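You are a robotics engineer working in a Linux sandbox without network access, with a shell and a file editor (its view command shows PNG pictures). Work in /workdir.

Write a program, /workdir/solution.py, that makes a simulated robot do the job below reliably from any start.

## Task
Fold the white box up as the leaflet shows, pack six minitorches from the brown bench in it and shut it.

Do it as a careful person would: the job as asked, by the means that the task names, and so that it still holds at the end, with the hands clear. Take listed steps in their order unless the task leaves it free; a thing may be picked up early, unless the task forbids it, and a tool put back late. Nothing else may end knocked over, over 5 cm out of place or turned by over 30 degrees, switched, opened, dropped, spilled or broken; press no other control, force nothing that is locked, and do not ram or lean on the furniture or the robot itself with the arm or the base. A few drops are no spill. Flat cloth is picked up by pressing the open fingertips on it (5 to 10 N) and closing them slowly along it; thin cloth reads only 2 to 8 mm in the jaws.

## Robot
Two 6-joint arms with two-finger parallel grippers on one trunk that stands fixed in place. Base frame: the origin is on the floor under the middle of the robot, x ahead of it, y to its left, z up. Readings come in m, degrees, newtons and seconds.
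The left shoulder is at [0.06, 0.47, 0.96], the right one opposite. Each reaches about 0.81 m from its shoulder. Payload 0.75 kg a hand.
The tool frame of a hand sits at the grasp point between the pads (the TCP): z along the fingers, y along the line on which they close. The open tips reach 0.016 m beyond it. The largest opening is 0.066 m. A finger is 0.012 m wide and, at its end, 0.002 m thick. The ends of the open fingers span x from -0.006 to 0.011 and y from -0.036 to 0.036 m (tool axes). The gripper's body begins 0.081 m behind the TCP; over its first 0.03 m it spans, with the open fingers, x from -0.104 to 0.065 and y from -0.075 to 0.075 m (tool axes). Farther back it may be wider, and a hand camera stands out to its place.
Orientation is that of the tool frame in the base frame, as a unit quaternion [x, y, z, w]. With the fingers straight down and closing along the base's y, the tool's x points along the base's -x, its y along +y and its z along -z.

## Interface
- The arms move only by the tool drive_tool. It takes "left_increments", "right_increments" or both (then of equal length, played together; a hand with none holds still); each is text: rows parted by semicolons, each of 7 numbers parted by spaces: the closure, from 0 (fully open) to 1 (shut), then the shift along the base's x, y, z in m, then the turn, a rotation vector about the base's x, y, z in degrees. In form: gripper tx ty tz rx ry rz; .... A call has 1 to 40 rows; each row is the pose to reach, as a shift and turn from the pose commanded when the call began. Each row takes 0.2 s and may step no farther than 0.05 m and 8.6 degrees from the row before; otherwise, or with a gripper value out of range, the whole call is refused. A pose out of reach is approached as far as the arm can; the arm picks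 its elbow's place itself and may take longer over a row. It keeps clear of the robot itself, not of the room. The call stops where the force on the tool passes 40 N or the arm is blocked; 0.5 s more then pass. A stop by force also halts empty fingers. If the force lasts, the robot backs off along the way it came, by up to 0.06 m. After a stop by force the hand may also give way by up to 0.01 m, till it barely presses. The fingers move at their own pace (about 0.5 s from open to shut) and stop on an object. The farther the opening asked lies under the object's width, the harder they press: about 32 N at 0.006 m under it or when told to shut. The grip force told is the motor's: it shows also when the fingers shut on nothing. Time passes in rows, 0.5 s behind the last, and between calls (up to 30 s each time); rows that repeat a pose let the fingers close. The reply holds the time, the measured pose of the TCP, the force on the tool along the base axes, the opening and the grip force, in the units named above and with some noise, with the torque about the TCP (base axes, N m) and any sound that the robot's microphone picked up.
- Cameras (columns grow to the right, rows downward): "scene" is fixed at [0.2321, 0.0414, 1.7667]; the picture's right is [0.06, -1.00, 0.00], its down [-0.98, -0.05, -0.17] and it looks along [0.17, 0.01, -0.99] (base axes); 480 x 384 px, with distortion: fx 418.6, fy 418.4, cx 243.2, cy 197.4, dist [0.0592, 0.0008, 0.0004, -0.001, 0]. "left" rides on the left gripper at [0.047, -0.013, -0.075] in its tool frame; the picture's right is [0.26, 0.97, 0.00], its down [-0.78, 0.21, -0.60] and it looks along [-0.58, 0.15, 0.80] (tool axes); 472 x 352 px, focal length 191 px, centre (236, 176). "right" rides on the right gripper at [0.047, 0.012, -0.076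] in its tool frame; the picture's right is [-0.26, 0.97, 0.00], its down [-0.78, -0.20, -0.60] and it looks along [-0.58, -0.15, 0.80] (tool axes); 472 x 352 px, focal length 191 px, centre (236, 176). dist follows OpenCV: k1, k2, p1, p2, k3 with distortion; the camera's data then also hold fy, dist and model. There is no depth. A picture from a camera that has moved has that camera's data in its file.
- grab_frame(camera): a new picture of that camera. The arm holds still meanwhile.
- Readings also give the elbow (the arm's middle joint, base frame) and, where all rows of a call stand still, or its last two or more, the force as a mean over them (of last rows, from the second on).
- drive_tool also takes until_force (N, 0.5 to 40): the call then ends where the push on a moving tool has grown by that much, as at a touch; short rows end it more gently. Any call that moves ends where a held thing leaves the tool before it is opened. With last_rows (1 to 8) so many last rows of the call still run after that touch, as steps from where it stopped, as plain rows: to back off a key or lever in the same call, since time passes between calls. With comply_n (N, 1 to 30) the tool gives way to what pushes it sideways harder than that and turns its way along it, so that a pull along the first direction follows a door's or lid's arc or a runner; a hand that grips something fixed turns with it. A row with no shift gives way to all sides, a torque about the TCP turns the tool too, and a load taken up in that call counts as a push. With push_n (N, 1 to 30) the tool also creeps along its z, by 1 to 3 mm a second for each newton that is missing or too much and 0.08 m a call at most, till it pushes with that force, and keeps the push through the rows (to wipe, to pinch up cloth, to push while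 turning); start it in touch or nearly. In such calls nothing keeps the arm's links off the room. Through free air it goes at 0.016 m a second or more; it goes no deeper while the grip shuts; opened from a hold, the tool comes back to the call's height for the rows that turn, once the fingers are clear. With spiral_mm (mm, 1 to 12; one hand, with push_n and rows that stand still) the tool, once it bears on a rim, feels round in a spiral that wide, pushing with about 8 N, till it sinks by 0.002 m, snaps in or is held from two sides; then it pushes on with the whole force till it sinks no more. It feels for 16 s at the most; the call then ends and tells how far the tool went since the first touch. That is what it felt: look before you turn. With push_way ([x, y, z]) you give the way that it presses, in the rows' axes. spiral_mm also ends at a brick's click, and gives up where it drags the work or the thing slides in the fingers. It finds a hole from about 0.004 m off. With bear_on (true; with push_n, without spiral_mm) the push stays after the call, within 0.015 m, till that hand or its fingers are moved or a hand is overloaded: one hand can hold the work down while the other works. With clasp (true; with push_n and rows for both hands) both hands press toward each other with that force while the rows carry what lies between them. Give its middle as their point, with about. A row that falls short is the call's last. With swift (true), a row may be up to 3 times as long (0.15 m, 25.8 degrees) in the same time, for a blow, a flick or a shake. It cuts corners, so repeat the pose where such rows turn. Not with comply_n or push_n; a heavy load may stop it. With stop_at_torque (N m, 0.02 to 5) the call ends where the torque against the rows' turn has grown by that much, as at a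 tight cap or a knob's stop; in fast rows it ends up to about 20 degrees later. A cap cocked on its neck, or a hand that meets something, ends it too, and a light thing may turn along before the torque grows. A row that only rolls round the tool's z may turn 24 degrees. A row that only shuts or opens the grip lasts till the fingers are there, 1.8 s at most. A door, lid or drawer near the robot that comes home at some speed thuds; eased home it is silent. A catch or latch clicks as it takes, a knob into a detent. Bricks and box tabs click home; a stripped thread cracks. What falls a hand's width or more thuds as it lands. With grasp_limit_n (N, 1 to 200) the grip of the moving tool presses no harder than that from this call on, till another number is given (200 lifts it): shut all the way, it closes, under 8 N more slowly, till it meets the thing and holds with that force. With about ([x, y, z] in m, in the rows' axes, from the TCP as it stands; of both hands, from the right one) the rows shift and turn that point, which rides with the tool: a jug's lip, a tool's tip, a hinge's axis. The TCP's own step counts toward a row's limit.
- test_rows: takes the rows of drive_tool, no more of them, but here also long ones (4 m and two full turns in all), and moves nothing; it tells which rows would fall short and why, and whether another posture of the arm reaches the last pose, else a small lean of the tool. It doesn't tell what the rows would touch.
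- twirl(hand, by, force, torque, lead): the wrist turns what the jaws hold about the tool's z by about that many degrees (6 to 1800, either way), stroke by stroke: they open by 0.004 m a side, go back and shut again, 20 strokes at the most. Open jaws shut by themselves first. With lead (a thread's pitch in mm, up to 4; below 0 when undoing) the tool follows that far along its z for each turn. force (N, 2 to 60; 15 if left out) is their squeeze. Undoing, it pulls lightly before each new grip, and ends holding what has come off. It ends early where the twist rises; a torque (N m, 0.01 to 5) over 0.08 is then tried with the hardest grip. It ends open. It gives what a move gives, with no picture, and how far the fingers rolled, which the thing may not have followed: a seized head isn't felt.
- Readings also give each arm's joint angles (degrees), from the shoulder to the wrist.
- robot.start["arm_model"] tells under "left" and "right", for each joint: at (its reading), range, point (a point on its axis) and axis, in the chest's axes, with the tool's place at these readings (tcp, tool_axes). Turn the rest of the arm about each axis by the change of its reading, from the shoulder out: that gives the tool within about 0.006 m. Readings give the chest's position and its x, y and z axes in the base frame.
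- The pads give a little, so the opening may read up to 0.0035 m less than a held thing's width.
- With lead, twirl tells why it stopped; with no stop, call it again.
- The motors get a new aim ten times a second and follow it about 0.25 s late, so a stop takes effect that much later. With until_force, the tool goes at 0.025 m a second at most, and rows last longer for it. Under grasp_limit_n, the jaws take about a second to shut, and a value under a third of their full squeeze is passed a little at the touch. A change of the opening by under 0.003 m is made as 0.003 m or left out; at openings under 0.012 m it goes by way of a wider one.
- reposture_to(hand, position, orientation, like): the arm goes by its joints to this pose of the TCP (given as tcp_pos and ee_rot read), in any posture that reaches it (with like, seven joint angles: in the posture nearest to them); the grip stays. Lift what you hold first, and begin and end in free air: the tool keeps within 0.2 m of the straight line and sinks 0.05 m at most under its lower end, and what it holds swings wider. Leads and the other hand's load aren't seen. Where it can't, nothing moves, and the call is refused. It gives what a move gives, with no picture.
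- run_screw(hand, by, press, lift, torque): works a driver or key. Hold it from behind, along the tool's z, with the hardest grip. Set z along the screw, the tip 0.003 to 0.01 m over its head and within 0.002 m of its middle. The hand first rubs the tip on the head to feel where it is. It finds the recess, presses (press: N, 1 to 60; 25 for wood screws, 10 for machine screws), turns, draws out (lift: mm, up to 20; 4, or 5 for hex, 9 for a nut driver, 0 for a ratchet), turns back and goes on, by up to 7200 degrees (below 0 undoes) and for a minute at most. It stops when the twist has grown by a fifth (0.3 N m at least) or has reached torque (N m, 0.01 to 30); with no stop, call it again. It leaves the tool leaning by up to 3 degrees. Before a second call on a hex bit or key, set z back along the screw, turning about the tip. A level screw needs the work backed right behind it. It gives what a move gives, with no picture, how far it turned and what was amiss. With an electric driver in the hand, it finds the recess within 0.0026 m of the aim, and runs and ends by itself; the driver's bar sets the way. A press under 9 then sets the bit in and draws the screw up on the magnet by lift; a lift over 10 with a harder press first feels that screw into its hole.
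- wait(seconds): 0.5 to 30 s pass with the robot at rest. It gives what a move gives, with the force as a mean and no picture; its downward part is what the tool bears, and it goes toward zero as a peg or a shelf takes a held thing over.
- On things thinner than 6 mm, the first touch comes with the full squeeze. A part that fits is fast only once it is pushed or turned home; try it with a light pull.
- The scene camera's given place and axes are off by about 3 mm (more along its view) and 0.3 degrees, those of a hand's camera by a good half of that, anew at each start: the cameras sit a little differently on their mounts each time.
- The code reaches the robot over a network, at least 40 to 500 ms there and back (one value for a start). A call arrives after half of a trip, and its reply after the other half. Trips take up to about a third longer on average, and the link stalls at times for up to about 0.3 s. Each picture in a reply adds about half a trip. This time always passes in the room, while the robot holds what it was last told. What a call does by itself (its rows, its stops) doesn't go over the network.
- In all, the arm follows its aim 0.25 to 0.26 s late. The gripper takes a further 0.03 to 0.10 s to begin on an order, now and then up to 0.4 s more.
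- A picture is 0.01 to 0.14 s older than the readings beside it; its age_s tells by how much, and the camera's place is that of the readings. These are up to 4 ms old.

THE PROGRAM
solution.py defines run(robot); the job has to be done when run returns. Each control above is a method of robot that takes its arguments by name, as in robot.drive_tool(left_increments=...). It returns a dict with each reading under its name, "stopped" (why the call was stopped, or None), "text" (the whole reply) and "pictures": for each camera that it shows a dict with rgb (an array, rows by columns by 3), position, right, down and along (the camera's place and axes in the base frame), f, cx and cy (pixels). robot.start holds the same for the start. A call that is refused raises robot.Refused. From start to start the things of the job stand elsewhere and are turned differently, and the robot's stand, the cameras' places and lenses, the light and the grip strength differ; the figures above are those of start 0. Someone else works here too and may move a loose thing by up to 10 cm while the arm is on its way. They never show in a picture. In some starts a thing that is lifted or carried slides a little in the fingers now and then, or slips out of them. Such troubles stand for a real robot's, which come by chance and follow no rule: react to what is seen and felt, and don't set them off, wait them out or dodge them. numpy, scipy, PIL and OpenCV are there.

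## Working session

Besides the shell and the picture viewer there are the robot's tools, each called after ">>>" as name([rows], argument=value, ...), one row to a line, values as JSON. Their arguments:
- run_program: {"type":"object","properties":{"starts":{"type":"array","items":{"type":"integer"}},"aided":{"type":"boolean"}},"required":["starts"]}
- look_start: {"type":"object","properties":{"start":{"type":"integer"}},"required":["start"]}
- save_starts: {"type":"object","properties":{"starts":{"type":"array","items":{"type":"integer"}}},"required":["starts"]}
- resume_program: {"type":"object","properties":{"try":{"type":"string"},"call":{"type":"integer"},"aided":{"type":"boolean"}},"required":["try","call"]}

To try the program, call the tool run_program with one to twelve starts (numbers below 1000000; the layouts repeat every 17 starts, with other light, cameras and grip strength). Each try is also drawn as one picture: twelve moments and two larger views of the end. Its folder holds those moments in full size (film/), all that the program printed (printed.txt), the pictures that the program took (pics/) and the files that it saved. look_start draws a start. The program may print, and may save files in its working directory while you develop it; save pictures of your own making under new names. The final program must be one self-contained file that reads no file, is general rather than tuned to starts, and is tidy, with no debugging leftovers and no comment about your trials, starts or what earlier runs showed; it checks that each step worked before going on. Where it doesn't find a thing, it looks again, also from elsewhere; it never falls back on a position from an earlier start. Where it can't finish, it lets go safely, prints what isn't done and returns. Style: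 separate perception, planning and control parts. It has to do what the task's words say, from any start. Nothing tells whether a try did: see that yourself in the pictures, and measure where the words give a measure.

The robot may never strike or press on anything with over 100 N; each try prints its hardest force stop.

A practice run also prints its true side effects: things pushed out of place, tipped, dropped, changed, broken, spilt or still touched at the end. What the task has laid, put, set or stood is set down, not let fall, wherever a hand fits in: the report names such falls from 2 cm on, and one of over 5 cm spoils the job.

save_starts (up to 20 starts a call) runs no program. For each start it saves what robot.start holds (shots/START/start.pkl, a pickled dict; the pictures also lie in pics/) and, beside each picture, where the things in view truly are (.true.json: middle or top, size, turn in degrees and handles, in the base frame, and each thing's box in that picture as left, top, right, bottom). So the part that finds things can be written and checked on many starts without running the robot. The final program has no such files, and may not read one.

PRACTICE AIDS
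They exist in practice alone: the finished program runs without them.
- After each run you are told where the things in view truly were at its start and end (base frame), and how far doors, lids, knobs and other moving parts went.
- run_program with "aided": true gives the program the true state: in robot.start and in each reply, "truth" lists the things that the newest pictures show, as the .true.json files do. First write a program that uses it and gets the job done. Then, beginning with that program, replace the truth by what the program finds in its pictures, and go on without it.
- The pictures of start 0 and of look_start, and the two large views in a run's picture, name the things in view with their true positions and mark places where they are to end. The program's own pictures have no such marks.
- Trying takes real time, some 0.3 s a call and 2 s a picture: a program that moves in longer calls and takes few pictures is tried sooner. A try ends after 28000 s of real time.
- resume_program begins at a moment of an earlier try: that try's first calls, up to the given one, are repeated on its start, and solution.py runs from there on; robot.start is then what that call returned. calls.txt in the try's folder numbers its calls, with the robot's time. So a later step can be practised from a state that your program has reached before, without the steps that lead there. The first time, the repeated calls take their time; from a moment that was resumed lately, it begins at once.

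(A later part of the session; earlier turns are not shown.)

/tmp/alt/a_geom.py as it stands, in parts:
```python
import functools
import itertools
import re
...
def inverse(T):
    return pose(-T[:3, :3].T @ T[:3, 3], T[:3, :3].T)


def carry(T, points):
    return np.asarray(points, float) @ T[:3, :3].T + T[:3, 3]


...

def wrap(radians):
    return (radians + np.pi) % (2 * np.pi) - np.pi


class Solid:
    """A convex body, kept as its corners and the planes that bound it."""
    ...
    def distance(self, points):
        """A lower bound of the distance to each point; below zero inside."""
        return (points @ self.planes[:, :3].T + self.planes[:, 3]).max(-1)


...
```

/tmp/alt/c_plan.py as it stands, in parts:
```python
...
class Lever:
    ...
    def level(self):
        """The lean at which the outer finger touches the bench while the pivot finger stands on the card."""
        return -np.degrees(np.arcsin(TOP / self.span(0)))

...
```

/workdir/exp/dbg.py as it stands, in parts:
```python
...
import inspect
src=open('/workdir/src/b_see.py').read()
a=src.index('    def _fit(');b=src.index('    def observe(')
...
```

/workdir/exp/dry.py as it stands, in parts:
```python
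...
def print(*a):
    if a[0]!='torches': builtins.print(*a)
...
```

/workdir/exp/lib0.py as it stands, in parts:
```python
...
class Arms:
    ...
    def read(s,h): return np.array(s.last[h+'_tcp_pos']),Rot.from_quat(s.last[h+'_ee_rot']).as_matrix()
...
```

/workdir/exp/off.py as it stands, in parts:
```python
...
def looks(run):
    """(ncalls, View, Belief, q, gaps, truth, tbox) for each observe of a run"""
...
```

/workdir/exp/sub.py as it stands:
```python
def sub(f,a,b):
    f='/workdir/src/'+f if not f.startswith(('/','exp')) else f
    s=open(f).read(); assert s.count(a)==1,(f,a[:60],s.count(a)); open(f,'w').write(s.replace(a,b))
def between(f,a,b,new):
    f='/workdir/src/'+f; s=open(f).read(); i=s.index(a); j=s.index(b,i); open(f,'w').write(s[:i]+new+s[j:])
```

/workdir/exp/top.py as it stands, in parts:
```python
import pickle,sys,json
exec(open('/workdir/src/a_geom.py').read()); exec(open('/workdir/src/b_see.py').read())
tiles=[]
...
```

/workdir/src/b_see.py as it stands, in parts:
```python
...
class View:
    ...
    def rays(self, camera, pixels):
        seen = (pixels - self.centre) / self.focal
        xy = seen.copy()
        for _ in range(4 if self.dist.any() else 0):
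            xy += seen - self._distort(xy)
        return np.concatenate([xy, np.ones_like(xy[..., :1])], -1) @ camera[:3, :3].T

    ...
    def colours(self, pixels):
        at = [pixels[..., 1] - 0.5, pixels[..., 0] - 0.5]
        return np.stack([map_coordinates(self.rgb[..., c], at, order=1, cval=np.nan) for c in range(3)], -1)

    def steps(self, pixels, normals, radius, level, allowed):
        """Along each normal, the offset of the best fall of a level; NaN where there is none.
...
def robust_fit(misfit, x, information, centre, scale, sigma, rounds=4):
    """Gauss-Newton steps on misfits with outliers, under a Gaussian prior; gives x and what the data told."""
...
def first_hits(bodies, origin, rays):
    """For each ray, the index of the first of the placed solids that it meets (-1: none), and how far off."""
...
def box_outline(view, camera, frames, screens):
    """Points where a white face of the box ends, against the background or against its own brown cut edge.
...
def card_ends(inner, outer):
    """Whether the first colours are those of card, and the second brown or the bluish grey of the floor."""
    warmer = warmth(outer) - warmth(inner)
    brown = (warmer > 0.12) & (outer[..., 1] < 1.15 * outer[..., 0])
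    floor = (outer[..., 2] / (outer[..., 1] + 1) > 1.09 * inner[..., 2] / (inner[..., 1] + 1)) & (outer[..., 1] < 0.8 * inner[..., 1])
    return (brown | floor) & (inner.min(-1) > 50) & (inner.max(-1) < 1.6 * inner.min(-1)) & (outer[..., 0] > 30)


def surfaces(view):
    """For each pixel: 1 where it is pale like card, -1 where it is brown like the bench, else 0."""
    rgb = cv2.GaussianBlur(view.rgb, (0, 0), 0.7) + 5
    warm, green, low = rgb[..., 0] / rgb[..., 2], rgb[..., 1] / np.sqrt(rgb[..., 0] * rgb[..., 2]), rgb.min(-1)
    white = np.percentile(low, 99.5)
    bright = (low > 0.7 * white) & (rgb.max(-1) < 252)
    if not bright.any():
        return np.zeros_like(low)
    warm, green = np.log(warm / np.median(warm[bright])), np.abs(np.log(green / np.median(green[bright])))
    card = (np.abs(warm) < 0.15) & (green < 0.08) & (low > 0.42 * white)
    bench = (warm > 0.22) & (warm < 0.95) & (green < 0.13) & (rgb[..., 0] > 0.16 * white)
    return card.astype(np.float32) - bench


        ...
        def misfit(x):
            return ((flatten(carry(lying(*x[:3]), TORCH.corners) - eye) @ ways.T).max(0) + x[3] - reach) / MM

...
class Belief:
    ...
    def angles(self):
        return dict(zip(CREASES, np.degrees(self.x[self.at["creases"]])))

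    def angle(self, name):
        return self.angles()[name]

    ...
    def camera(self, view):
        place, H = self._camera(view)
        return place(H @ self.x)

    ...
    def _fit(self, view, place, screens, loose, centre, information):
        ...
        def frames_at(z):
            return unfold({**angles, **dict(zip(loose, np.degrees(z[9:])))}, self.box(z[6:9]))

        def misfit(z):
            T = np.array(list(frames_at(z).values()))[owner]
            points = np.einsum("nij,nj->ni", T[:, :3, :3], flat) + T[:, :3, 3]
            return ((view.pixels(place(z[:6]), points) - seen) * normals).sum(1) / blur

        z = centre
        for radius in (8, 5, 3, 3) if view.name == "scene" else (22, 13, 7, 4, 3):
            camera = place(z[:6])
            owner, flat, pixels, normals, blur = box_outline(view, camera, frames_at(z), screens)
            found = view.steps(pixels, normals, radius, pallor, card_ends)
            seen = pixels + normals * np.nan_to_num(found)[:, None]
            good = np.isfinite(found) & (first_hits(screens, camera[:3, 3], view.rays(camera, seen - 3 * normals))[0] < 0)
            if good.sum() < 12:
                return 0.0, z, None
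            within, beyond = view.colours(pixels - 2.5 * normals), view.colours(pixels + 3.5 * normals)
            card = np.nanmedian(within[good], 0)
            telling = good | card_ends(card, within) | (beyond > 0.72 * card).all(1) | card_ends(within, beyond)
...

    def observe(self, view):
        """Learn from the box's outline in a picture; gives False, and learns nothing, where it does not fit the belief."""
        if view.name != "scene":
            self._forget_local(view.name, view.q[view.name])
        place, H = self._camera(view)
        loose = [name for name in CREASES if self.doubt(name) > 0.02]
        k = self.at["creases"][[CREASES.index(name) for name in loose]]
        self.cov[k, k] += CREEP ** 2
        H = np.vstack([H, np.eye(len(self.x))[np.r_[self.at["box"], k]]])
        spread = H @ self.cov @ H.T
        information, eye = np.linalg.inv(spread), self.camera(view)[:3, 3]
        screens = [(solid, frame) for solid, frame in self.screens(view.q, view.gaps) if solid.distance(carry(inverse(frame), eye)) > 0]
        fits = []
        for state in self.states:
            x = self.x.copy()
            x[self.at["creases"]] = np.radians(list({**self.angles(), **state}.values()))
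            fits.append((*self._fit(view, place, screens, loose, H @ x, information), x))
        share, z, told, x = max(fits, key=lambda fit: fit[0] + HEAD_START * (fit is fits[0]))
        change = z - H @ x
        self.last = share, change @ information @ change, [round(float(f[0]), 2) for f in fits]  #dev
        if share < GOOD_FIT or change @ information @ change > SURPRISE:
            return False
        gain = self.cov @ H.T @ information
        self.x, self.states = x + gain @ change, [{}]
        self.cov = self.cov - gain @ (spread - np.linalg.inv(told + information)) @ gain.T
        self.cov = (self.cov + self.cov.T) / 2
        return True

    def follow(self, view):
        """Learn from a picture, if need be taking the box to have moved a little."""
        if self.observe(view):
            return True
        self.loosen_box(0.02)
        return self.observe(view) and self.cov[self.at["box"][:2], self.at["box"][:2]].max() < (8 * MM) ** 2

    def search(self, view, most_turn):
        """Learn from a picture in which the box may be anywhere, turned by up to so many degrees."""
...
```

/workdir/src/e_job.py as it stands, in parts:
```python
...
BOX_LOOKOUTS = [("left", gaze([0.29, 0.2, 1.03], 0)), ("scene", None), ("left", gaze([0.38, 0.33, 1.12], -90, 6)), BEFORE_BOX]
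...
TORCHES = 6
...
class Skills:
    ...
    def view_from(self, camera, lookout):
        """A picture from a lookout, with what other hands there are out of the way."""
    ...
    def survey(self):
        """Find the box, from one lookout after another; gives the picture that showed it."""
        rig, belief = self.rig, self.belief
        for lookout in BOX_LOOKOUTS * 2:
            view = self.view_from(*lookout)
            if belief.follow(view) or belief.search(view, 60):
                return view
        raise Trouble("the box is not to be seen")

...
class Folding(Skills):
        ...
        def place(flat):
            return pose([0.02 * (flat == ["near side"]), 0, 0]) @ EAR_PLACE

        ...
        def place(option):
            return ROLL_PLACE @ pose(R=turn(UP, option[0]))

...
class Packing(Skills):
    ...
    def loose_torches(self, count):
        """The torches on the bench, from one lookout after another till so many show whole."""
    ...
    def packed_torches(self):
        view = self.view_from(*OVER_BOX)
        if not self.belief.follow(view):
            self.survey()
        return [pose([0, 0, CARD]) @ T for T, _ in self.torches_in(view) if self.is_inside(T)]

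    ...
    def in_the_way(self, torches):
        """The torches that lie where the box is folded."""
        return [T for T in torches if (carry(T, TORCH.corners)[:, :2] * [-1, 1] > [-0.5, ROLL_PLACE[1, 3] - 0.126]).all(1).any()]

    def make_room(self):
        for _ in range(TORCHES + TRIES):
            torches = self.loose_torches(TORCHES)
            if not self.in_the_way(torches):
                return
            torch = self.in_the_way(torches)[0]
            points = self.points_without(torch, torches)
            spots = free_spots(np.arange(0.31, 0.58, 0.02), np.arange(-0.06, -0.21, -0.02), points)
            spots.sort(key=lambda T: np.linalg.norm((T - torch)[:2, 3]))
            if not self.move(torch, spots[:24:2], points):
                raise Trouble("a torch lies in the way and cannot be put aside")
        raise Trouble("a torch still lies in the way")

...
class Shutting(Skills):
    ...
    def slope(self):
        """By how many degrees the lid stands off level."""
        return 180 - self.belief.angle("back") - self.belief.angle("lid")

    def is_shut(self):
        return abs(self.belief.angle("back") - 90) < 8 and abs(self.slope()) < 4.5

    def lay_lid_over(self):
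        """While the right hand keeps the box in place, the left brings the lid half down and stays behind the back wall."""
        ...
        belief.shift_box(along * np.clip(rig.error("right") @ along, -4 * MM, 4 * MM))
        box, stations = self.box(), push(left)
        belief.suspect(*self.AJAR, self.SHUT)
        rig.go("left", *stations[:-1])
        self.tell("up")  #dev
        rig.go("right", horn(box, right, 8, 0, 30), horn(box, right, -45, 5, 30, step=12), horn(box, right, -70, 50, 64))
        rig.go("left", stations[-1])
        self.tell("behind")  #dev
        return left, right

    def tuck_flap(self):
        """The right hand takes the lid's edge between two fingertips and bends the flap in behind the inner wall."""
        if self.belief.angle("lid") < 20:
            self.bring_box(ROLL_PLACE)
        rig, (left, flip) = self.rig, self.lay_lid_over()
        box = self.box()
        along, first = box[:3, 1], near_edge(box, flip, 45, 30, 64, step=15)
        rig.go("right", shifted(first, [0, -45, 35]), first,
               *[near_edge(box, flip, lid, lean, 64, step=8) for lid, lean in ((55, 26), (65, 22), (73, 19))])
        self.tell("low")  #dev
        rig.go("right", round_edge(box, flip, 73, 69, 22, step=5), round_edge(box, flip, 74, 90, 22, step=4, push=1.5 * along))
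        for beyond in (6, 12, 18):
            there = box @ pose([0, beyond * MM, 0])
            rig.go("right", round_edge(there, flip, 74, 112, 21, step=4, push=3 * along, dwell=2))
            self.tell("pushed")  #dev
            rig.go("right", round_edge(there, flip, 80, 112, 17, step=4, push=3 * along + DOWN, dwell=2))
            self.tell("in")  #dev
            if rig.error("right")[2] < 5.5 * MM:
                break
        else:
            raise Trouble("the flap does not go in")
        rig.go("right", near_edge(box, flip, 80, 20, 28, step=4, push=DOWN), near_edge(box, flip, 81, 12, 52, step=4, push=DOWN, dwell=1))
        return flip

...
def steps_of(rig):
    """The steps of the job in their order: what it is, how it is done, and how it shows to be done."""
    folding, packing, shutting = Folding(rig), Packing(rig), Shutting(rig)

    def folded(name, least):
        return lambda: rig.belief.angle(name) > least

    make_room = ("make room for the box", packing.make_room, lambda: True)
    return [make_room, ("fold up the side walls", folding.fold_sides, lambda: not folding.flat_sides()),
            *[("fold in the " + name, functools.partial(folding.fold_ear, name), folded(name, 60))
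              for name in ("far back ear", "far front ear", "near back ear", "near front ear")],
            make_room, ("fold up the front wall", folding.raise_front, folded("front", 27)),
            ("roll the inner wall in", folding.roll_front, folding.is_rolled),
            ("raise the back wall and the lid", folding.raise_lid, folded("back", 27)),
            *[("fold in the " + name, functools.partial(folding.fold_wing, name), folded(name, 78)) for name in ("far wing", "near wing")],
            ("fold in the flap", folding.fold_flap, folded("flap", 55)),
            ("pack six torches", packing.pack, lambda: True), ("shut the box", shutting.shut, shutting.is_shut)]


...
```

```bash
cd /workdir && cp -r src src_old4 && cat exp/sub.py && cat > /tmp/ed.py <<'EOF'
exec(open('/workdir/exp/sub.py').read())
sub('b_see.py','''def surfaces(view):''','''def match_outline(view, camera, frames, screens, radius):
    """The points of the box's outline that are found within so many pixels, as by box_outline but with the pixels found.

    Also gives how many should have been: all but those that the light or the background may wash out.
    """
    owner, flat, pixels, normals, blur = box_outline(view, camera, frames, screens)
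    found = view.steps(pixels, normals, radius, pallor, card_ends)
    seen = pixels + normals * np.nan_to_num(found)[:, None]
    good = np.isfinite(found) & (first_hits(screens, camera[:3, 3], view.rays(camera, seen - 3 * normals))[0] < 0)
    within, beyond = view.colours(pixels - 2.5 * normals), view.colours(pixels + 3.5 * normals)
    card = np.nanmedian(within[good], 0) if good.any() else np.zeros(3)
    telling = good | card_ends(card, within) | (beyond > 0.72 * card).all(1) | card_ends(within, beyond)
    return [values[good] for values in (owner, flat, seen, normals, blur)], max(telling.sum(), len(good) / 3)


def surfaces(view):''')
between('b_see.py','''        def misfit(z):
            T = np.array(list(frames_at''','''    def observe(self, view):''','''        def misfit(z):
            owner, flat, seen, normals, blur = matches
            T = np.array(list(frames_at(z).values()))[owner]
            points = np.einsum("nij,nj->ni", T[:, :3, :3], flat) + T[:, :3, 3]
            return ((view.pixels(place(z[:6]), points) - seen) * normals).sum(1) / blur

        z, radii = centre, (8, 5, 3, 3, 3) if view.name == "scene" else (22, 13, 7, 4, 3, 3)
        matches, expected = match_outline(view, place(z[:6]), frames_at(z), screens, radii[0])
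        for radius, finer in zip(radii, radii[1:]):
            if len(matches[0]) < 12:
                return 0.0, z, None
            z, told = robust_fit(misfit, z, information, centre, radius / 6, 1.0, rounds=3)
            matches, expected = match_outline(view, place(z[:6]), frames_at(z), screens, finer)
        return (np.abs(misfit(z)) < 0.8).sum() / max(expected, 12), z, told

''')
sub('b_see.py','''if solid.distance(carry(inverse(frame), eye)) > 0]''','''if solid.distance(carry(inverse(frame), eye)) > 0.01]''')
EOF
python3 /tmp/ed.py; grep -n "def _fit" -A32 src/b_see.py; cat > exp/redo.py <<'EOF'
# redo.py runs... : old verdict (trace) against new for the first observe of each call
exec(open('/workdir/exp/off.py').read())
for run in sys.argv[1:]:
    old={}
    for l in open(glob.glob('/workdir/runs/%s*/trace.txt'%run)[0]):
        m=re.match(r'  see#(\d+) \w+ (ok|BAD) ([\d.]+)',l)
        if m: old.setdefault(int(m[1]),(m[2]=='ok',float(m[3])))
    last=None;o=[];d=[]
    for n,v,B,q,gaps,truth,tbox in looks(run):
        if n==last: continue
        last=n; ok=B.observe(v); d.append(B.last[0]-old[n][1])
        bad=[ '%s%.0f/%.0f'%(nm,a,truth[nm]) for nm,a in B.angles().items() if ok and nm in('lid','back') and n>0 and nm in truth and abs(a-truth[nm])>8]
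        if ok!=old[n][0] or abs(d[-1])>0.1 or bad: o.append('%d%s %s%.2f>%s%.2f%s'%(n,v.name[0],'+-'[not old[n][0]],old[n][1],'+-'[not ok],B.last[0],bad or ''))
    print(run,len(d),'%.3f'%np.median(d),' '.join(o),flush=True)
EOF
(time python3 exp/redo.py 069_start27 069_start31 069_start50 069_start23 069_start39 069_start37) > /tmp/r1.txt 2>&1 & python3 exp/redo.py 069_start28 069_start49 069_start34 069_start29 069_start41 069_start35; wait; cat /tmp/r1.txt
```

```text
def sub(f,a,b):
    f='/workdir/src/'+f if not f.startswith(('/','exp')) else f
    s=open(f).read(); assert s.count(a)==1,(f,a[:60],s.count(a)); open(f,'w').write(s.replace(a,b))
def between(f,a,b,new):
    f='/workdir/src/'+f; s=open(f).read(); i=s.index(a); j=s.index(b,i); open(f,'w').write(s[:i]+new+s[j:])
405:    def _fit(self, view, place, screens, loose, centre, information):
406-        """Fit the camera's error, the box's pose and the loose creases to a picture.
407-
408-        Gives the share of the outline that was found, the fitted values and what the picture told of them.
409-        """
410-        angles = self.angles()
411-
412-        def frames_at(z):
413-            return unfold({**angles, **dict(zip(loose, np.degrees(z[9:])))}, self.box(z[6:9]))
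414-
415-        def misfit(z):
416-            owner, flat, seen, normals, blur = matches
417-            T = np.array(list(frames_at(z).values()))[owner]
418-            points = np.einsum("nij,nj->ni", T[:, :3, :3], flat) + T[:, :3, 3]
419-            return ((view.pixels(place(z[:6]), points) - seen) * normals).sum(1) / blur
420-
421-        z, radii = centre, (8, 5, 3, 3, 3) if view.name == "scene" else (22, 13, 7, 4, 3, 3)
422-        matches, expected = match_outline(view, place(z[:6]), frames_at(z), screens, radii[0])
423-        for radius, finer in zip(radii, radii[1:]):
424-            if len(matches[0]) < 12:
425-                return 0.0, z, None
426-            z, told = robust_fit(misfit, z, information, centre, radius / 6, 1.0, rounds=3)
427-            matches, expected = match_outline(view, place(z[:6]), frames_at(z), screens, finer)
428-        return (np.abs(misfit(z)) < 0.8).sum() / max(expected, 12), z, told
429-
430-    def observe(self, view):
431-        """Learn from the box's outline in a picture; gives False, and learns nothing, where it does not fit the belief."""
432-        if view.name != "scene":
433-            self._forget_local(view.name, view.q[view.name])
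434-        place, H = self._camera(view)
435-        loose = [name for name in CREASES if self.doubt(name) > 0.02]
436-        k = self.at["creases"][[CREASES.index(name) for name in loose]]
437-        self.cov[k, k] += CREEP ** 2
069_start28 65 -0.000 226l +0.91>+0.77 379l +0.60>-0.59
069_start49 74 0.000 
069_start34 63 0.000 
069_start29 63 -0.000 325l +0.71>+0.85 407l +0.84>+0.73
069_start41 63 0.000 232l +0.89>+0.77
069_start35 63 0.000 394l -0.58>+0.62
069_start27 63 0.000 218l +0.90>+0.79 379l +0.83>+0.72
069_start31 76 0.001 65l -0.00>+0.95 66l -0.00>+0.95 71l -0.00>+0.95 72l -0.00>+0.95 117l -0.00>+0.91 118l -0.00>+0.93 127l -0.00>+0.93 128l -0.00>+0.93 167l -0.00>+1.00 168l -0.00>+1.00 173l -0.00>+0.99 174l -0.00>+0.99 191l -0.00>+0.98 439l -0.00>+0.97
069_start50 63 -0.000 
069_start23 62 0.000 231l +0.91>+0.80 415r +0.63>-0.60
069_start39 62 -0.000 326r -0.58>+0.84
069_start37 62 0.001 250l +0.93>+0.80

real	3m11.369s
user	3m9.638s
sys	0m0.181s
```

```bash
cd /workdir && awk '/STEP 13/,/STEP 14/' runs/069_start49/trace.txt | cut -c1-170 | grep -n -B6 -A3 "mishap" | head -70
```

```text
33-#322 939s carried r[-38   1  78] e[-2 -2  1] g27.6/33 F2 | 344 198 741 y-18 t0 NS89 NBE91 front89 back33 ridge87 inner92 FBE92 FS89
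34-  see#323 right BAD 0.00 x6  d(-7 -77 18) back31/33 flap69 NBE92/91 NW91 FBE92/92 FW89
35-  see#323 right BAD 0.45 x4  d(-7 -77 18) back31/33 flap69 NBE92/91 NW91 FBE92/92 FW89
36-  see#324 right BAD 0.44 x4  d(-7 -77 18) back31/33 flap69 NBE92/91 NW91 FBE92/92 FW89
37-  see#324 right BAD 0.44 x2  d(-7 -77 18) back31/33 flap69 NBE92/91 NW91 FBE92/92 FW89
38-#327 950s laid r[  19 -356    7] e[0 0 1] g36.8/0 F4 | 344 198 741 y-18 t0 NBE91 front89 ridge87 inner92 NW88 flap69 FW90
39:A mishap (pack six torches): the box is not where it was.
40-  see#332 left BAD 0.30 x9  d(-7 -77 18) back31/33 flap69 NBE92/91 NW91/88 FBE92 FW89
41-  see#332 left BAD 0.31 x11  d(-7 -77 18) back31/33 flap69 NBE92/91 NW91/88 FBE92 FW89
42-  see#332 left ok 0.91 x1  d(1 0 -0) back31/33 lid3/1 flap70 NBE92/91 NW91/88 FBE92 FW89
--
66-#399 1121s carried r[-34 -38  70] e[ 2  0 -3] g27.6/32 F2 | 325 180 741 y-14 t0 NS89 NBE91 front89 back34 ridge87 inner92 FBE92 FS89
67-  see#400 right BAD 0.00 x45  d(10 -56 13) back31/34 flap70 NBE92/91 NW89 FBE94/92 FW89
68-  see#400 right BAD 0.00 x2  d(10 -56 13) back31/34 flap70 NBE92/91 NW89 FBE94/92 FW89
69-  see#401 right BAD 0.00 x0  d(10 -56 13) back31/34 flap70 NBE92/91 NW89 FBE94/92 FW89
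70-  see#401 right BAD 0.00 x0  d(10 -56 13) back31/34 flap70 NBE92/91 NW89 FBE94/92 FW89
71-#404 1132s laid r[ 271 -369    4] e[-1 -2 -2] g36.8/0 F2 | 325 181 741 y-14 t0 NS89 NBE91 back34 NW88 flap69 FW90
72:A mishap (pack six torches): the box is not where it was.
73-  see#409 left BAD 0.49 x4  d(10 -57 13) back31 flap70/69 NBE92/91 NW89/88 FBE94 FW89
74-  see#409 left BAD 0.35 x3  d(10 -57 13) back31 flap70/69 NBE92/91 NW89/88 FBE94 FW89
75-  see#409 left ok 0.92 x1  d(1 0 0) back31 lid3/1 flap69/69 NBE92/91 NW89/88 FBE93 FW89
```

```bash
cd /workdir && cat src/c_plan.py
```

```text
# ======================================================================================
# Planning (places are given in millimetres, in a frame that is named with them)
# ======================================================================================

NO_PUSH = np.zeros(3)
DOWN = -UP
SWING = 0
TOP = CARD / MM


class Station:
    """A pose of the tool on its way, with the opening and the push (a force at a point of the tool) wanted there.

    That point goes there in a straight line, by step metres a row; with step SWING the arm goes by its joints.
    """

    def __init__(self, T, gap=None, push=NO_PUSH, point=TIP, step=0.03, dwell=0):
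        self.T, self.gap, self.push, self.point, self.step, self.dwell = T, gap, push, point, step, dwell


def station(frame, spot, R, point=TIP / MM, gap=None, push=NO_PUSH, step=30, dwell=0):
    """The station that has a point of the tool at a spot, with the tool's axes R."""
    point = np.asarray(point, float) * MM
    return Station(frame @ pose(np.asarray(spot, float) * MM - R @ point, R), None if gap is None else gap * MM,
                   np.asarray(push, float), point, step * MM, dwell)


def raised(T, millimetres, gap=None, step=30):
    return Station(pose(UP * millimetres * MM) @ T, None if gap is None else gap * MM, step=step * MM)


def hand_axes(heading, lean=0.0, tilt=0.0, flip=1):
    """Tool axes with the fingers down and closing along a heading (degrees from x).

    The fingertips then swing toward that heading by lean, and to its left by tilt; flip turns the tool half round.
    """
    R = axes([sin(lean) * cos(tilt), sin(tilt), -cos(lean) * cos(tilt)], flip * np.array([cos(lean), 0, sin(lean)]))
    return turn(UP, heading) @ R


def low_corner(R):
    """The x, in the tool's frame, of the lower end of a fingertip."""
    return np.interp(R[2, 0], [-0.05, 0.05], [7.4, -2.6])


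def rim_points(frames, but=()):
    return np.concatenate([carry(frames[name], PANELS[name].rim[::3]) for name in PANELS if name not in but])


def body_points(bodies, spacing=0.02):
    return np.concatenate([carry(frame, solid.skin(spacing)) for solid, frame in bodies])


def clearance(bodies, points):
    """The least distance of placed solids from the bench, the trunk and the given points."""
    x, _, z = body_points(bodies).T
    least = min(z.min() - BENCH, np.maximum(x - TRUNK_FRONT, z - TRUNK_TOP).min())
    return min([least] + [solid.distance(carry(inverse(frame), points)).min() for solid, frame in bodies])


def room_along(chain, stations):
    """The least room of the joints at the stations; below zero where the wrist would have to roll past its end."""
    path = [chain.joints(s.T) for s in stations]
    room = min(map(joint_room, path))
    return room if room < 0 or np.abs(np.diff(np.array(path)[:, 5])).max(initial=0) < np.pi else -1.0


def worth(belief, side, stations, points):
    """How much room the stations leave to the joints, and to the hand's body among the points."""
    joints = min(room_along(belief.chains[side], stations), 0.25)
    if joints < 0.04:
        return -np.inf
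    room = min([0.03] + [clearance(hand_bodies(s.T, 0)[2:], points) for s in stations])
    return joints / 0.25 + 2 * room / 0.03 if room > 2 * MM else -np.inf


def choose(belief, side, options, stations_of, points, cost=lambda option: 0.0):
    """The option that is worth most beyond its cost; the points to keep clear of may depend on it."""
    worths = [worth(belief, side, stations_of(option), points(option) if callable(points) else points) - cost(option) for option in options]
    if max(worths) == -np.inf:
        raise Trouble("the %s hand finds no way to its work" % side)
    return options[int(np.argmax(worths))]


def lifted(chain, T, height):
    """A pose raised to a height, and drawn toward the shoulder as far as the arm's reach demands."""
    rise, inward = UP * max(height - T[2, 3], 0), unit((chain.shoulder - T[:3, 3]) * [1, 1, 0])
    tries = (pose(rise + inward * pull) @ T for pull in (0, 0.02, 0.04, 0.07, 0.1, 0.14))
    return next((U for U in tries if joint_room(chain.joints(U)) > 0.06), T)


def airway(belief, side, q, gap, end, points):
    """Stations that lead through free air to the end, no higher than it takes to clear the points."""
    chain, start, ways = belief.chains[side], belief.tool(side, q), []
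    if joint_room(belief.joints(side, end.T)) < 0:
        raise Trouble("the %s hand cannot reach %s" % (side, np.round(end.T[:3, 3], 3)))

    def room(T):
        return clearance(hand_bodies(T, max(gap, end.gap or 0)), points)

    enough = min(0.03, room(start) - 3 * MM, room(end.T) - 3 * MM)
    for height in BENCH + np.array([0, 0.14, 0.2, 0.26, 0.32]):
        poses = [lifted(chain, T, height) for T in (start, end.T) if T[2, 3] < height - 0.01] + [end.T]
        path = [q] + [belief.joints(side, T) for T in poses]
        if min(map(joint_room, path[1:])) >= 0:
            least = min(room(belief.tool(side, a + (b - a) * share)) for a, b in zip(path, path[1:]) for share in np.arange(1, 12) / 12)
            ways.append((least, [Station(T, end.gap, step=SWING) for T in poses]))
            if least > enough:
                break
    return max(ways, key=lambda way: way[0])[1]


def gaze(spot, toward, lean=0.0):
    """The station of an upright open hand whose camera looks down and toward a heading."""
    return Station(pose(spot, hand_axes(toward + 90, 0, -lean)), OPEN_GAP, step=SWING)


class Lever:
    """Raises a flat side wall with one hand: a fingertip stands by the crease, the other pad takes the free edge."""

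    WIDTH = 48.1
    INSET = 8.0
    STROKE = 42.0

    def __init__(self, name, along, tilt, flip):
        panel = PANELS[name]
        self.name, self.tilt, self.flip = name, tilt, flip
        across = np.abs(panel.axis) * along * MM
        self.local = pose(panel.hinge * [1, 1, 0] + across, turn(UP, np.degrees(np.arctan2(*panel.outward[1::-1]))))

    def at(self, box, lean, span, press=0.0, height=0.0, inset=INSET, gap=None, **pace):
        """The pivot finger's tip by the crease, the other finger span away, the hand leaning inward."""
        R = hand_axes(0, lean, self.tilt, self.flip)
        return station(box @ self.local, (-inset - 2, 0, TOP + height), R, (low_corner(R), -self.flip * (span / 2 + 2.2), 16),
                       span if gap is None else gap, DOWN * press, **pace)

    def at_edge(self, box, degrees, beyond, height, press=0.0, **pace):
        """The outer finger's tip beyond the edge of the panel as it stands, the pivot finger a little over the card."""
        R, gap = hand_axes(0, -7, self.tilt, self.flip), self.span(degrees) + 5 * (degrees >= 8)
        return station(box @ self.local, (self.WIDTH * cos(degrees) + beyond, 0, height), R,
                       (low_corner(R), self.flip * (gap / 2 + 0.2), 16), gap, DOWN * press, **pace)

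    def span(self, degrees):
        return self.INSET + self.WIDTH * cos(degrees)

    def level(self):
        """The lean at which the outer finger touches the bench while the pivot finger stands on the card."""
        return -np.degrees(np.arcsin(TOP / self.span(0)))

    def extremes(self, box):
        return [self.at_edge(box, 0, 5, 75), self.at_edge(box, 0, 5, 0), self.at(box, self.STROKE, self.span(0)),
                self.at(box, 0, 3), self.at(box, 33, 3)]


def pinching(frame, spot, way, flip, tilt=0.0, **how):
    """The station that has a panel between the pads: the tips at a spot of the flat blank, pointing along a way."""
    return station(frame, (*spot, TOP / 2), turn(UP, tilt) @ axes([*way, 0], [0, 0, flip]), **how)


def shifted(s, millimetres, gap=None, step=30):
    return Station(pose(np.asarray(millimetres, float) * MM) @ s.T, None if gap is None else gap * MM, step=step * MM)


def wall_grip(box, name, along, flip, **how):
    """The station that has a side wall, upright, between the pads."""
    outward = PANELS[name].outward[0]
    return pinching(unfold({name: 90}, box)[name], (outward * 114, along), (-outward, 0), flip, **how)


def tipped(box, degrees, over="near side"):
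    """The box tipped over the foot of one wall."""
    edge = pose(PANELS[over].hinge * [1, 1, 0])
    return box @ edge @ pose(R=turn(PANELS[over].axis, -degrees)) @ inverse(edge)


class Roller:
    """Raises the front wall from below its free edge and rolls the inner wall over, with the leading finger of a hand."""

    ALONG = -175.0
    # The front wall's angle, the curl beyond it, the hand's lean, its opening and its push.
    SWEEP = ((50, 18, 54, 0, 2), (64, 18, 50, 0, 2), (78, 18, 45, 0, 2), (91, 18, 40, 0, 2), (91, 30, 34, 52, 3),
             (91, 45, 28, 52, 3), (91, 60, 23, 52, 3), (91, 75, 18, 52, 3), (91, 90, 14, 52, 3))

    def __init__(self, across, tilt, flip):
        self.across, self.tilt, self.flip = across, tilt, flip

    def axes(self, lean):
        """The upright hand tilts along the wall for reach, the leaning one the other way so that the wrist stays bent."""
        return hand_axes(90, lean, np.interp(lean, [0, 10, 26, 42], [self.tilt, 0.7 * self.tilt, 4, 8]), self.flip)

    def spot(self, front, curl, along, tip=0.0):
        """Where a point on the inner wall's outer face is, in the frame of the level box; the ridge bends first."""
        ridge = np.interp(curl, [0, 20, 100, 180], [0, 11, 88, 90])
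        frame = unfold({"front": front, "ridge": ridge, "inner": curl - ridge}, tipped(np.eye(4), tip))["inner"]
        return carry(frame, np.array([np.interp(front, [40, 91], [35, self.across]), along, 0]) * MM) / MM

    def under(self, box, front, curl=0.0, tip=0.0, shift=(0, 0, 0), force=0.0, **how):
        """The free edge lies on the back of the shut fingers."""
        reach, lean = np.interp(front, [0, 40], [23, 16]), np.interp(front, [0, 25], [48, 56])
        return station(box, self.spot(front, curl, -189, tip) + shift, self.axes(lean),
                       (2.4, self.flip * (2.2 + 0.42 * reach), 16 - reach), 0, box[:3, :3] @ [0, 0.8, 0.6] * force, **how)

    def over(self, box, front, curl, lean, gap, force, **how):
        """The leading fingertip pushes on the inner wall."""
        R, push = self.axes(lean), box[:3, :3] @ [0, sin(front + curl) * (curl < 120), cos(min(front + curl, 230))] * force
        return station(box, self.spot(front, curl, self.ALONG), R,
                       (low_corner(R), self.flip * (gap / 2 + np.interp(curl, [70, 110], [2.2, 0.2])), 16), gap, push, 8, **how)

    def fork(self, box, height, gap, back=-88.0, lean=0.0, force=0.0, **how):
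        """The fingers stand astride the rolled wall, the trailing one at its back."""
        R = self.axes(lean)
        return station(box, (self.across, back, height), R, (low_corner(R), -self.flip * gap / 2, 16), gap, DOWN * force, 8, **how)

    def pinch(self, box, height, lean=0.0, force=0.0, gap=0, **how):
        """The fingers are round the rolled wall."""
        R = self.axes(lean)
        return station(box, (self.across, -83.5, height), R, (low_corner(R), 0, 16), gap, DOWN * force, 8, **how)

    def extremes(self, start, end):
        return [self.under(start, 0, 0, 22), self.fork(end, 6, 44, -92, 4), self.fork(end, 6, 9, lean=4)]


def front_grip(box, across, tilt, flip, height=14, **how):
    """The station that has the rolled front wall between the pads."""
    return station(box, (across, -83.2, height), hand_axes(90, 0, tilt, flip), **how)


def outside(angles, name, along, height=0.0):
    """The point on the outer face of a panel, or that much off it, on the middle line of the blank."""
    return carry(unfold(angles)[name], np.array([0, along, -height]) * MM) / MM


def under_flap(box, tilt, flip, back, lid=0.0, along=318, height=0.0, **how):
    """The open fingers lie astride the flap, the lower tip on its outer face."""
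    R, gap = hand_axes(-90, np.clip(90 - back - lid, -10, 40), tilt, flip), np.interp(back, [55, 85], [66, 30])
    return station(box, outside({"back": back, "lid": lid}, "flap", along) + UP * height, R, (2.4, -flip * gap / 2, 16), gap, **how)


def wing_grip(name, box, angles, tilt, flip, **how):
    side = PANELS[name].outward[0]
    return pinching(unfold(angles, box)[name], (side * 130, 269), (0, -1), flip, -side * tilt, **how)


def flap_grip(box, angles, tilt, flip, **how):
    """The station that has the flap between the pads; the further it is bent, the lower the lid is drawn, for reach."""
    drawn = {name: np.interp(angles["flap"], [70, 130], [angles[name], end]) for name, end in (("back", 35), ("lid", 0))}
    return pinching(unfold({**angles, **drawn}, box)["flap"], (0, 312), (0, -1), flip, tilt, **how)


def drawn_back(s, millimetres, gap=None, step=30):
    return shifted(s, -s.T[:3, 2] * millimetres, gap, step)


def horn(box, flip, reach, lift, gap, **how):
    """The leaning hand is hooked over the rolled wall; its leading finger reaches that far past the inner rim."""
    return station(box, (0, -78.5, 51 + lift), hand_axes(90, 38, 0, flip), (2.4, flip * gap / 2, 16 - reach), gap, **how)


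def on_lid(box, flip, back, lid, along, height=0.0, **how):
    """The shut fingertips are on the outside of the lid, along from its crease."""
    R = hand_axes(90, np.interp(back + lid, [45, 100, 140], [-76, -54, -42]), 0, flip)
    return station(box, outside({"back": back, "lid": lid}, "lid", 134.7 + along, height), R, (2.4, -flip * 1.2, 16), 0, **how)


def behind_lid(box, flip, slack, height, lean, gap, **how):
    """One fingertip is behind the upright back wall, the other on the half-shut lid."""
    return station(box, (0, 87.85 + slack, height), hand_axes(90, -lean, 0, flip), (2.4, flip * gap / 2, 16), gap, **how)


def near_edge(box, flip, lid, lean, gap, inset=20.0, height=0.0, **how):
    """The leading fingertip is on the lid, inset from the flap's crease."""
    return station(box, outside({"back": 90, "lid": lid}, "lid", 298 - inset, height), hand_axes(90, lean, 0, flip),
                   (2.4, flip * gap / 2, 16), gap, **how)


def round_edge(box, flip, lid, flap, down, **how):
    """The leading fingertip is on the lid, the other one on the flap, down from its crease."""
    angles = {"back": 90, "lid": lid, "flap": flap}
    _, ahead, above = outside(angles, "lid", 278) - outside(angles, "flap", 298 + down)
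    return near_edge(box, flip, lid, np.degrees(np.arctan2(above, ahead)), np.hypot(ahead, above), **how)


PLACES = [pose([x * MM, y * MM, CARD]) for y in (44, 3, -38) for x in (41, -41)]
HALF_TURN = pose(R=turn(UP, 180))
HOVER = 55


def torch_grip(torch, tilt, flip, lean, height=0.0, **how):
    """The station that has a lying torch between the pads, or that much above it."""
    R = hand_axes(90, lean, tilt, flip)
    return station(torch, (0, 0, 5.5 + 0.25 * abs(lean) + height), R, (low_corner(R), 0, 16), **how)


def torch_grips(belief, side, torch, points, gap):
    """For each way of holding a torch that lies so (tilt, flip), the best lean of the hand and what it is worth."""
    best = {}
    for tilt, flip, lean in itertools.product((0, -15, 15, -30, 30, -38, 38, -44, 44), (1, -1), (0, -7, 7, -14, 14)):
        grip = torch_grip(torch, tilt, flip, lean)
        value = worth(belief, side, [grip, raised(grip.T, HOVER + 10)], points) - abs(tilt) / 50 - abs(lean) / 14
        if value > -np.inf:
            room = min(solid.distance(carry(inverse(frame), points)).min() for solid, frame in hand_bodies(grip.T, gap * MM)[:2])
            value += min(room / (3 * MM) - 1, 0)
            if room > -3 * MM and value > best.get((tilt, flip), (-np.inf,))[0]:
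                best[tilt, flip] = value, lean
    return best


def plan_transfer(belief, side, torch, targets, points):
    """The best way for a hand to lay a torch on one of the targets: (hold, lean at the start, target, lean there), or None."""
    takes, found = torch_grips(belief, side, torch, points, 44), []
    for target in [T @ turned for T in targets for turned in (np.eye(4), HALF_TURN) if takes]:
        for hold, (value, lean) in torch_grips(belief, side, target, points, 36).items():
            if hold in takes:
                start, end = torch_grip(torch, *hold, takes[hold][1], HOVER).T, torch_grip(target, *hold, lean, HOVER).T
                if room_along(belief.chains[side], [Station(blend(start, end, share)) for share in np.linspace(0, 1, 7)]) > 0.03:
                    found.append((value + takes[hold][0] - angle_between(start, end) / 200, (hold, takes[hold][1], target, lean)))
    return max(found, key=lambda entry: entry[0])[1] if found else None


def torch_points(torches):
    return body_points([(TORCH, T) for T in torches], 8 * MM) if torches else np.zeros((0, 3))


def is_free(spot, points, margins):
    """Whether no point lies within the margins (along, across) of a torch's place."""
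    return (np.abs(carry(inverse(spot), points)[:, :2]) > margins).any(1).all()


def free_spots(xs, ys, points):
    """Places on the bench where there is room for a torch and the fingers round it."""
    spots = [lying(x, y, np.radians(yaw)) for y in ys for x in xs for yaw in (0, 30, -30)]
    return [T for T in spots if is_free(T, points, [0.05, 0.042])]


def is_near(A, B, distance, degrees):
    """Whether two torches, which are the same either way round, lie alike."""
    return np.linalg.norm((A - B)[:2, 3]) < distance and abs(A[:3, 0] @ B[:3, 0]) > cos(degrees)
```

```bash
cd /workdir && for r in runs/069_* runs/067_*; do echo "$r $(grep -i "click" $r/trace.txt | cut -c1-120 | tr '\n' ' ')"; done; cat runs/069_*/trace.txt | grep SAYS | sed 's/#[0-9]* //; s/row [0-9]*/row N/' | sort | uniq -c | sort -rn | head -20
```

```text
runs/069_start23    #174 SAYS ['heard: click, click'] 
runs/069_start27    #161 SAYS ['heard: click, click'] 
runs/069_start28    #176 SAYS ['heard: click, click'] 
runs/069_start29    #170 SAYS ['heard: click, click'] 
runs/069_start31    #205 SAYS ['heard: click, click'] 
runs/069_start34    #182 SAYS ['heard: click, click'] 
runs/069_start35    #170 SAYS ['heard: click, click'] 
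runs/069_start37    #192 SAYS ['heard: click, click'] 
runs/069_start39    #171 SAYS ['heard: click, click'] 
runs/069_start41    #173 SAYS ['heard: click, click'] 
runs/069_start49    #159 SAYS ['heard: click, click'] 
runs/069_start50    #177 SAYS ['heard: click, click'] 
runs/067_start17    #181 SAYS ['heard: click, click'] 
runs/067_start18    #186 SAYS ['heard: click, click'] 
runs/067_start2    #178 SAYS ['heard: click, click'] 
runs/067_start20    #191 SAYS ['heard: click, click'] 
runs/067_start21    #180 SAYS ['heard: click, click'] 
runs/067_start22    #215 SAYS ['heard: click, click'] 
runs/067_start24    #231 SAYS ['heard: click, click'] 
runs/067_start25    #193 SAYS ['heard: click, click'] 
runs/067_start26    #178 SAYS ['heard: click, click'] 
runs/067_start30    #177 SAYS ['heard: click, click'] 
runs/067_start32    #234 SAYS ['heard: click, click'] 
runs/067_start33    #183 SAYS ['heard: click, click'] 
     14    SAYS ['stopped in row N (right hand): the held thing left the tool; the commanded pose is now the measured one']
     12    SAYS ['heard: click, click']
      2    SAYS ['stopped in row N (left hand): the held thing left the tool; the commanded pose is now the measured one']
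```

```bash
cd /workdir && cat > final.sh <<'EOF'
#!/bin/sh
# final.sh : the finished program, without the harness
cd /workdir; cat src/[a-f]_*.py | grep -v '#dev$' > solution.py; python3 -m py_compile solution.py; cp solution.py final.py; wc -l solution.py
EOF
chmod +x final.sh; ./final.sh; awk 'length>120' solution.py | wc -l; awk 'length>130' solution.py | wc -l; python3 -c "import black" ; python3 -c "import pyflakes"; python3 -c "import yapf"; python3 -c "import autopep8"; python3 - <<'EOF'
import ast,re,collections
s=open('/workdir/solution.py').read(); t=ast.parse(s)
names=[]
for n in ast.walk(t):
    if isinstance(n,(ast.FunctionDef,ast.ClassDef)): names.append(n.name)
    if isinstance(n,ast.Assign):
        for x in n.targets:
            for y in ast.walk(x):
                if isinstance(y,ast.Name): names.append(y.id)
                if isinstance(y,ast.Attribute): names.append(y.attr)
print([n for n in set(names) if len(re.findall(r'\b%s\b'%n,s))<2])
# unused locals / args
for f in ast.walk(t):
    if isinstance(f,ast.FunctionDef):
        st={y.id for y in ast.walk(f) if isinstance(y,ast.Name) and isinstance(y.ctx,ast.Store)}|{a.arg for a in f.args.args}
        ld={y.id for y in ast.walk(f) if isinstance(y,ast.Name) and isinstance(y.ctx,ast.Load)}
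        u=st-ld-{'_','self'}
        if u: print(f.name,u)
print([f.name for f in ast.walk(t) if isinstance(f,ast.FunctionDef) and not ast.get_docstring(f)].__len__())
EOF
```

```text
2136 solution.py
90
25
['run', 'wrap']
survey {'rig'}
tuck_flap {'left'}
131Traceback (most recent call last):
  File "<string>", line 1, in <module>
    import black
ModuleNotFoundError: No module named 'black'
Traceback (most recent call last):
  File "<string>", line 1, in <module>
    import pyflakes
ModuleNotFoundError: No module named 'pyflakes'
Traceback (most recent call last):
  File "<string>", line 1, in <module>
    import yapf
ModuleNotFoundError: No module named 'yapf'
Traceback (most recent call last):
  File "<string>", line 1, in <module>
    import autopep8
ModuleNotFoundError: No module named 'autopep8'
```

```bash
cd /workdir && cat > /tmp/ed.py <<'EOF'
exec(open('/workdir/exp/sub.py').read())
sub('a_geom.py','''def wrap(radians):
    return (radians + np.pi) % (2 * np.pi) - np.pi


''','')
sub('a_geom.py','''import functools
''','''"""Folds the white mailer box as its leaflet shows, packs six minitorches in it and shuts it.

Perception fits a model of the box to its outline in the pictures, which also tells the errors of the arms and the
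cameras, and finds the torches by their colour. Planning turns what is believed into stations of the hands. Control
takes the soft arms through them. The job does the steps in their order, checks each, and repeats what has not worked.
"""
import functools
''')
sub('e_job.py','''        rig, belief = self.rig, self.belief
        for lookout in BOX_LOOKOUTS * 2:
            view = self.view_from(*lookout)
            if belief.follow(view) or belief.search(view, 60):
                return view
''','''        for lookout in BOX_LOOKOUTS * 2:
            view = self.view_from(*lookout)
            if self.belief.follow(view) or self.belief.search(view, 60):
                return
''')
sub('e_job.py','''"""Find the box, from one lookout after another; gives the picture that showed it."""''','''"""Find the box, from one lookout after another."""''')
sub('e_job.py','''        return left, right

''','''        return right

''')
sub('e_job.py','''rig, (left, flip) = self.rig, self.lay_lid_over()''','''rig, flip = self.rig, self.lay_lid_over()''')
sub('e_job.py','''abs(self.belief.angle("back") - 90) < 8 and abs(self.slope()) < 4.5''','''abs(self.belief.angle("back") - 90) < 8 and self.slope() < 4.5''')
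sub('e_job.py','''"""By how many degrees the lid stands off level."""''','''"""By how many degrees the lid stands above level."""''')
sub('e_job.py','''    def make_room(self):
''','''    def has_room(self):
        return not self.in_the_way(self.loose_torches(TORCHES))

    def is_packed(self):
        return len(self.packed_torches()) >= TORCHES

    def make_room(self):
''')
sub('e_job.py','''packing.make_room, lambda: True)''','''packing.make_room, packing.has_room)''')
sub('e_job.py','''packing.pack, lambda: True)''','''packing.pack, packing.is_packed)''')
sub('d_ctl.py','''                last = first + int(re.search(r"row (\\d+)", stop).group(1)) - 1
''','''                row = re.search(r"row (\\d+)", stop)
                last = first + int(row.group(1)) - 1 if row else last
''')
EOF
python3 /tmp/ed.py; grep -n "survey()" src/e_job.py | grep "= " ; grep -rn "wrap(" exp/*.py | head -3; grep -h "left the tool" runs/0*/trace.txt | sed 's/#[0-9]* //; s/row [0-9]*/row N/' | sort | uniq -c
```

```text
exp/stiff.py:17:                    if abs(q[4])>0.3: D.append((wrap(qc-q)-servo_lag(ch[h],q)[0],ch[h].jacobian(q),np.r_[r[h+'_wrist_force'],r[h+'_wrist_torque']],run))
     15    SAYS ['stopped in row N (left hand): the held thing left the tool; the commanded pose is now the measured one']
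     26    SAYS ['stopped in row N (right hand): the held thing left the tool; the commanded pose is now the measured one']
```

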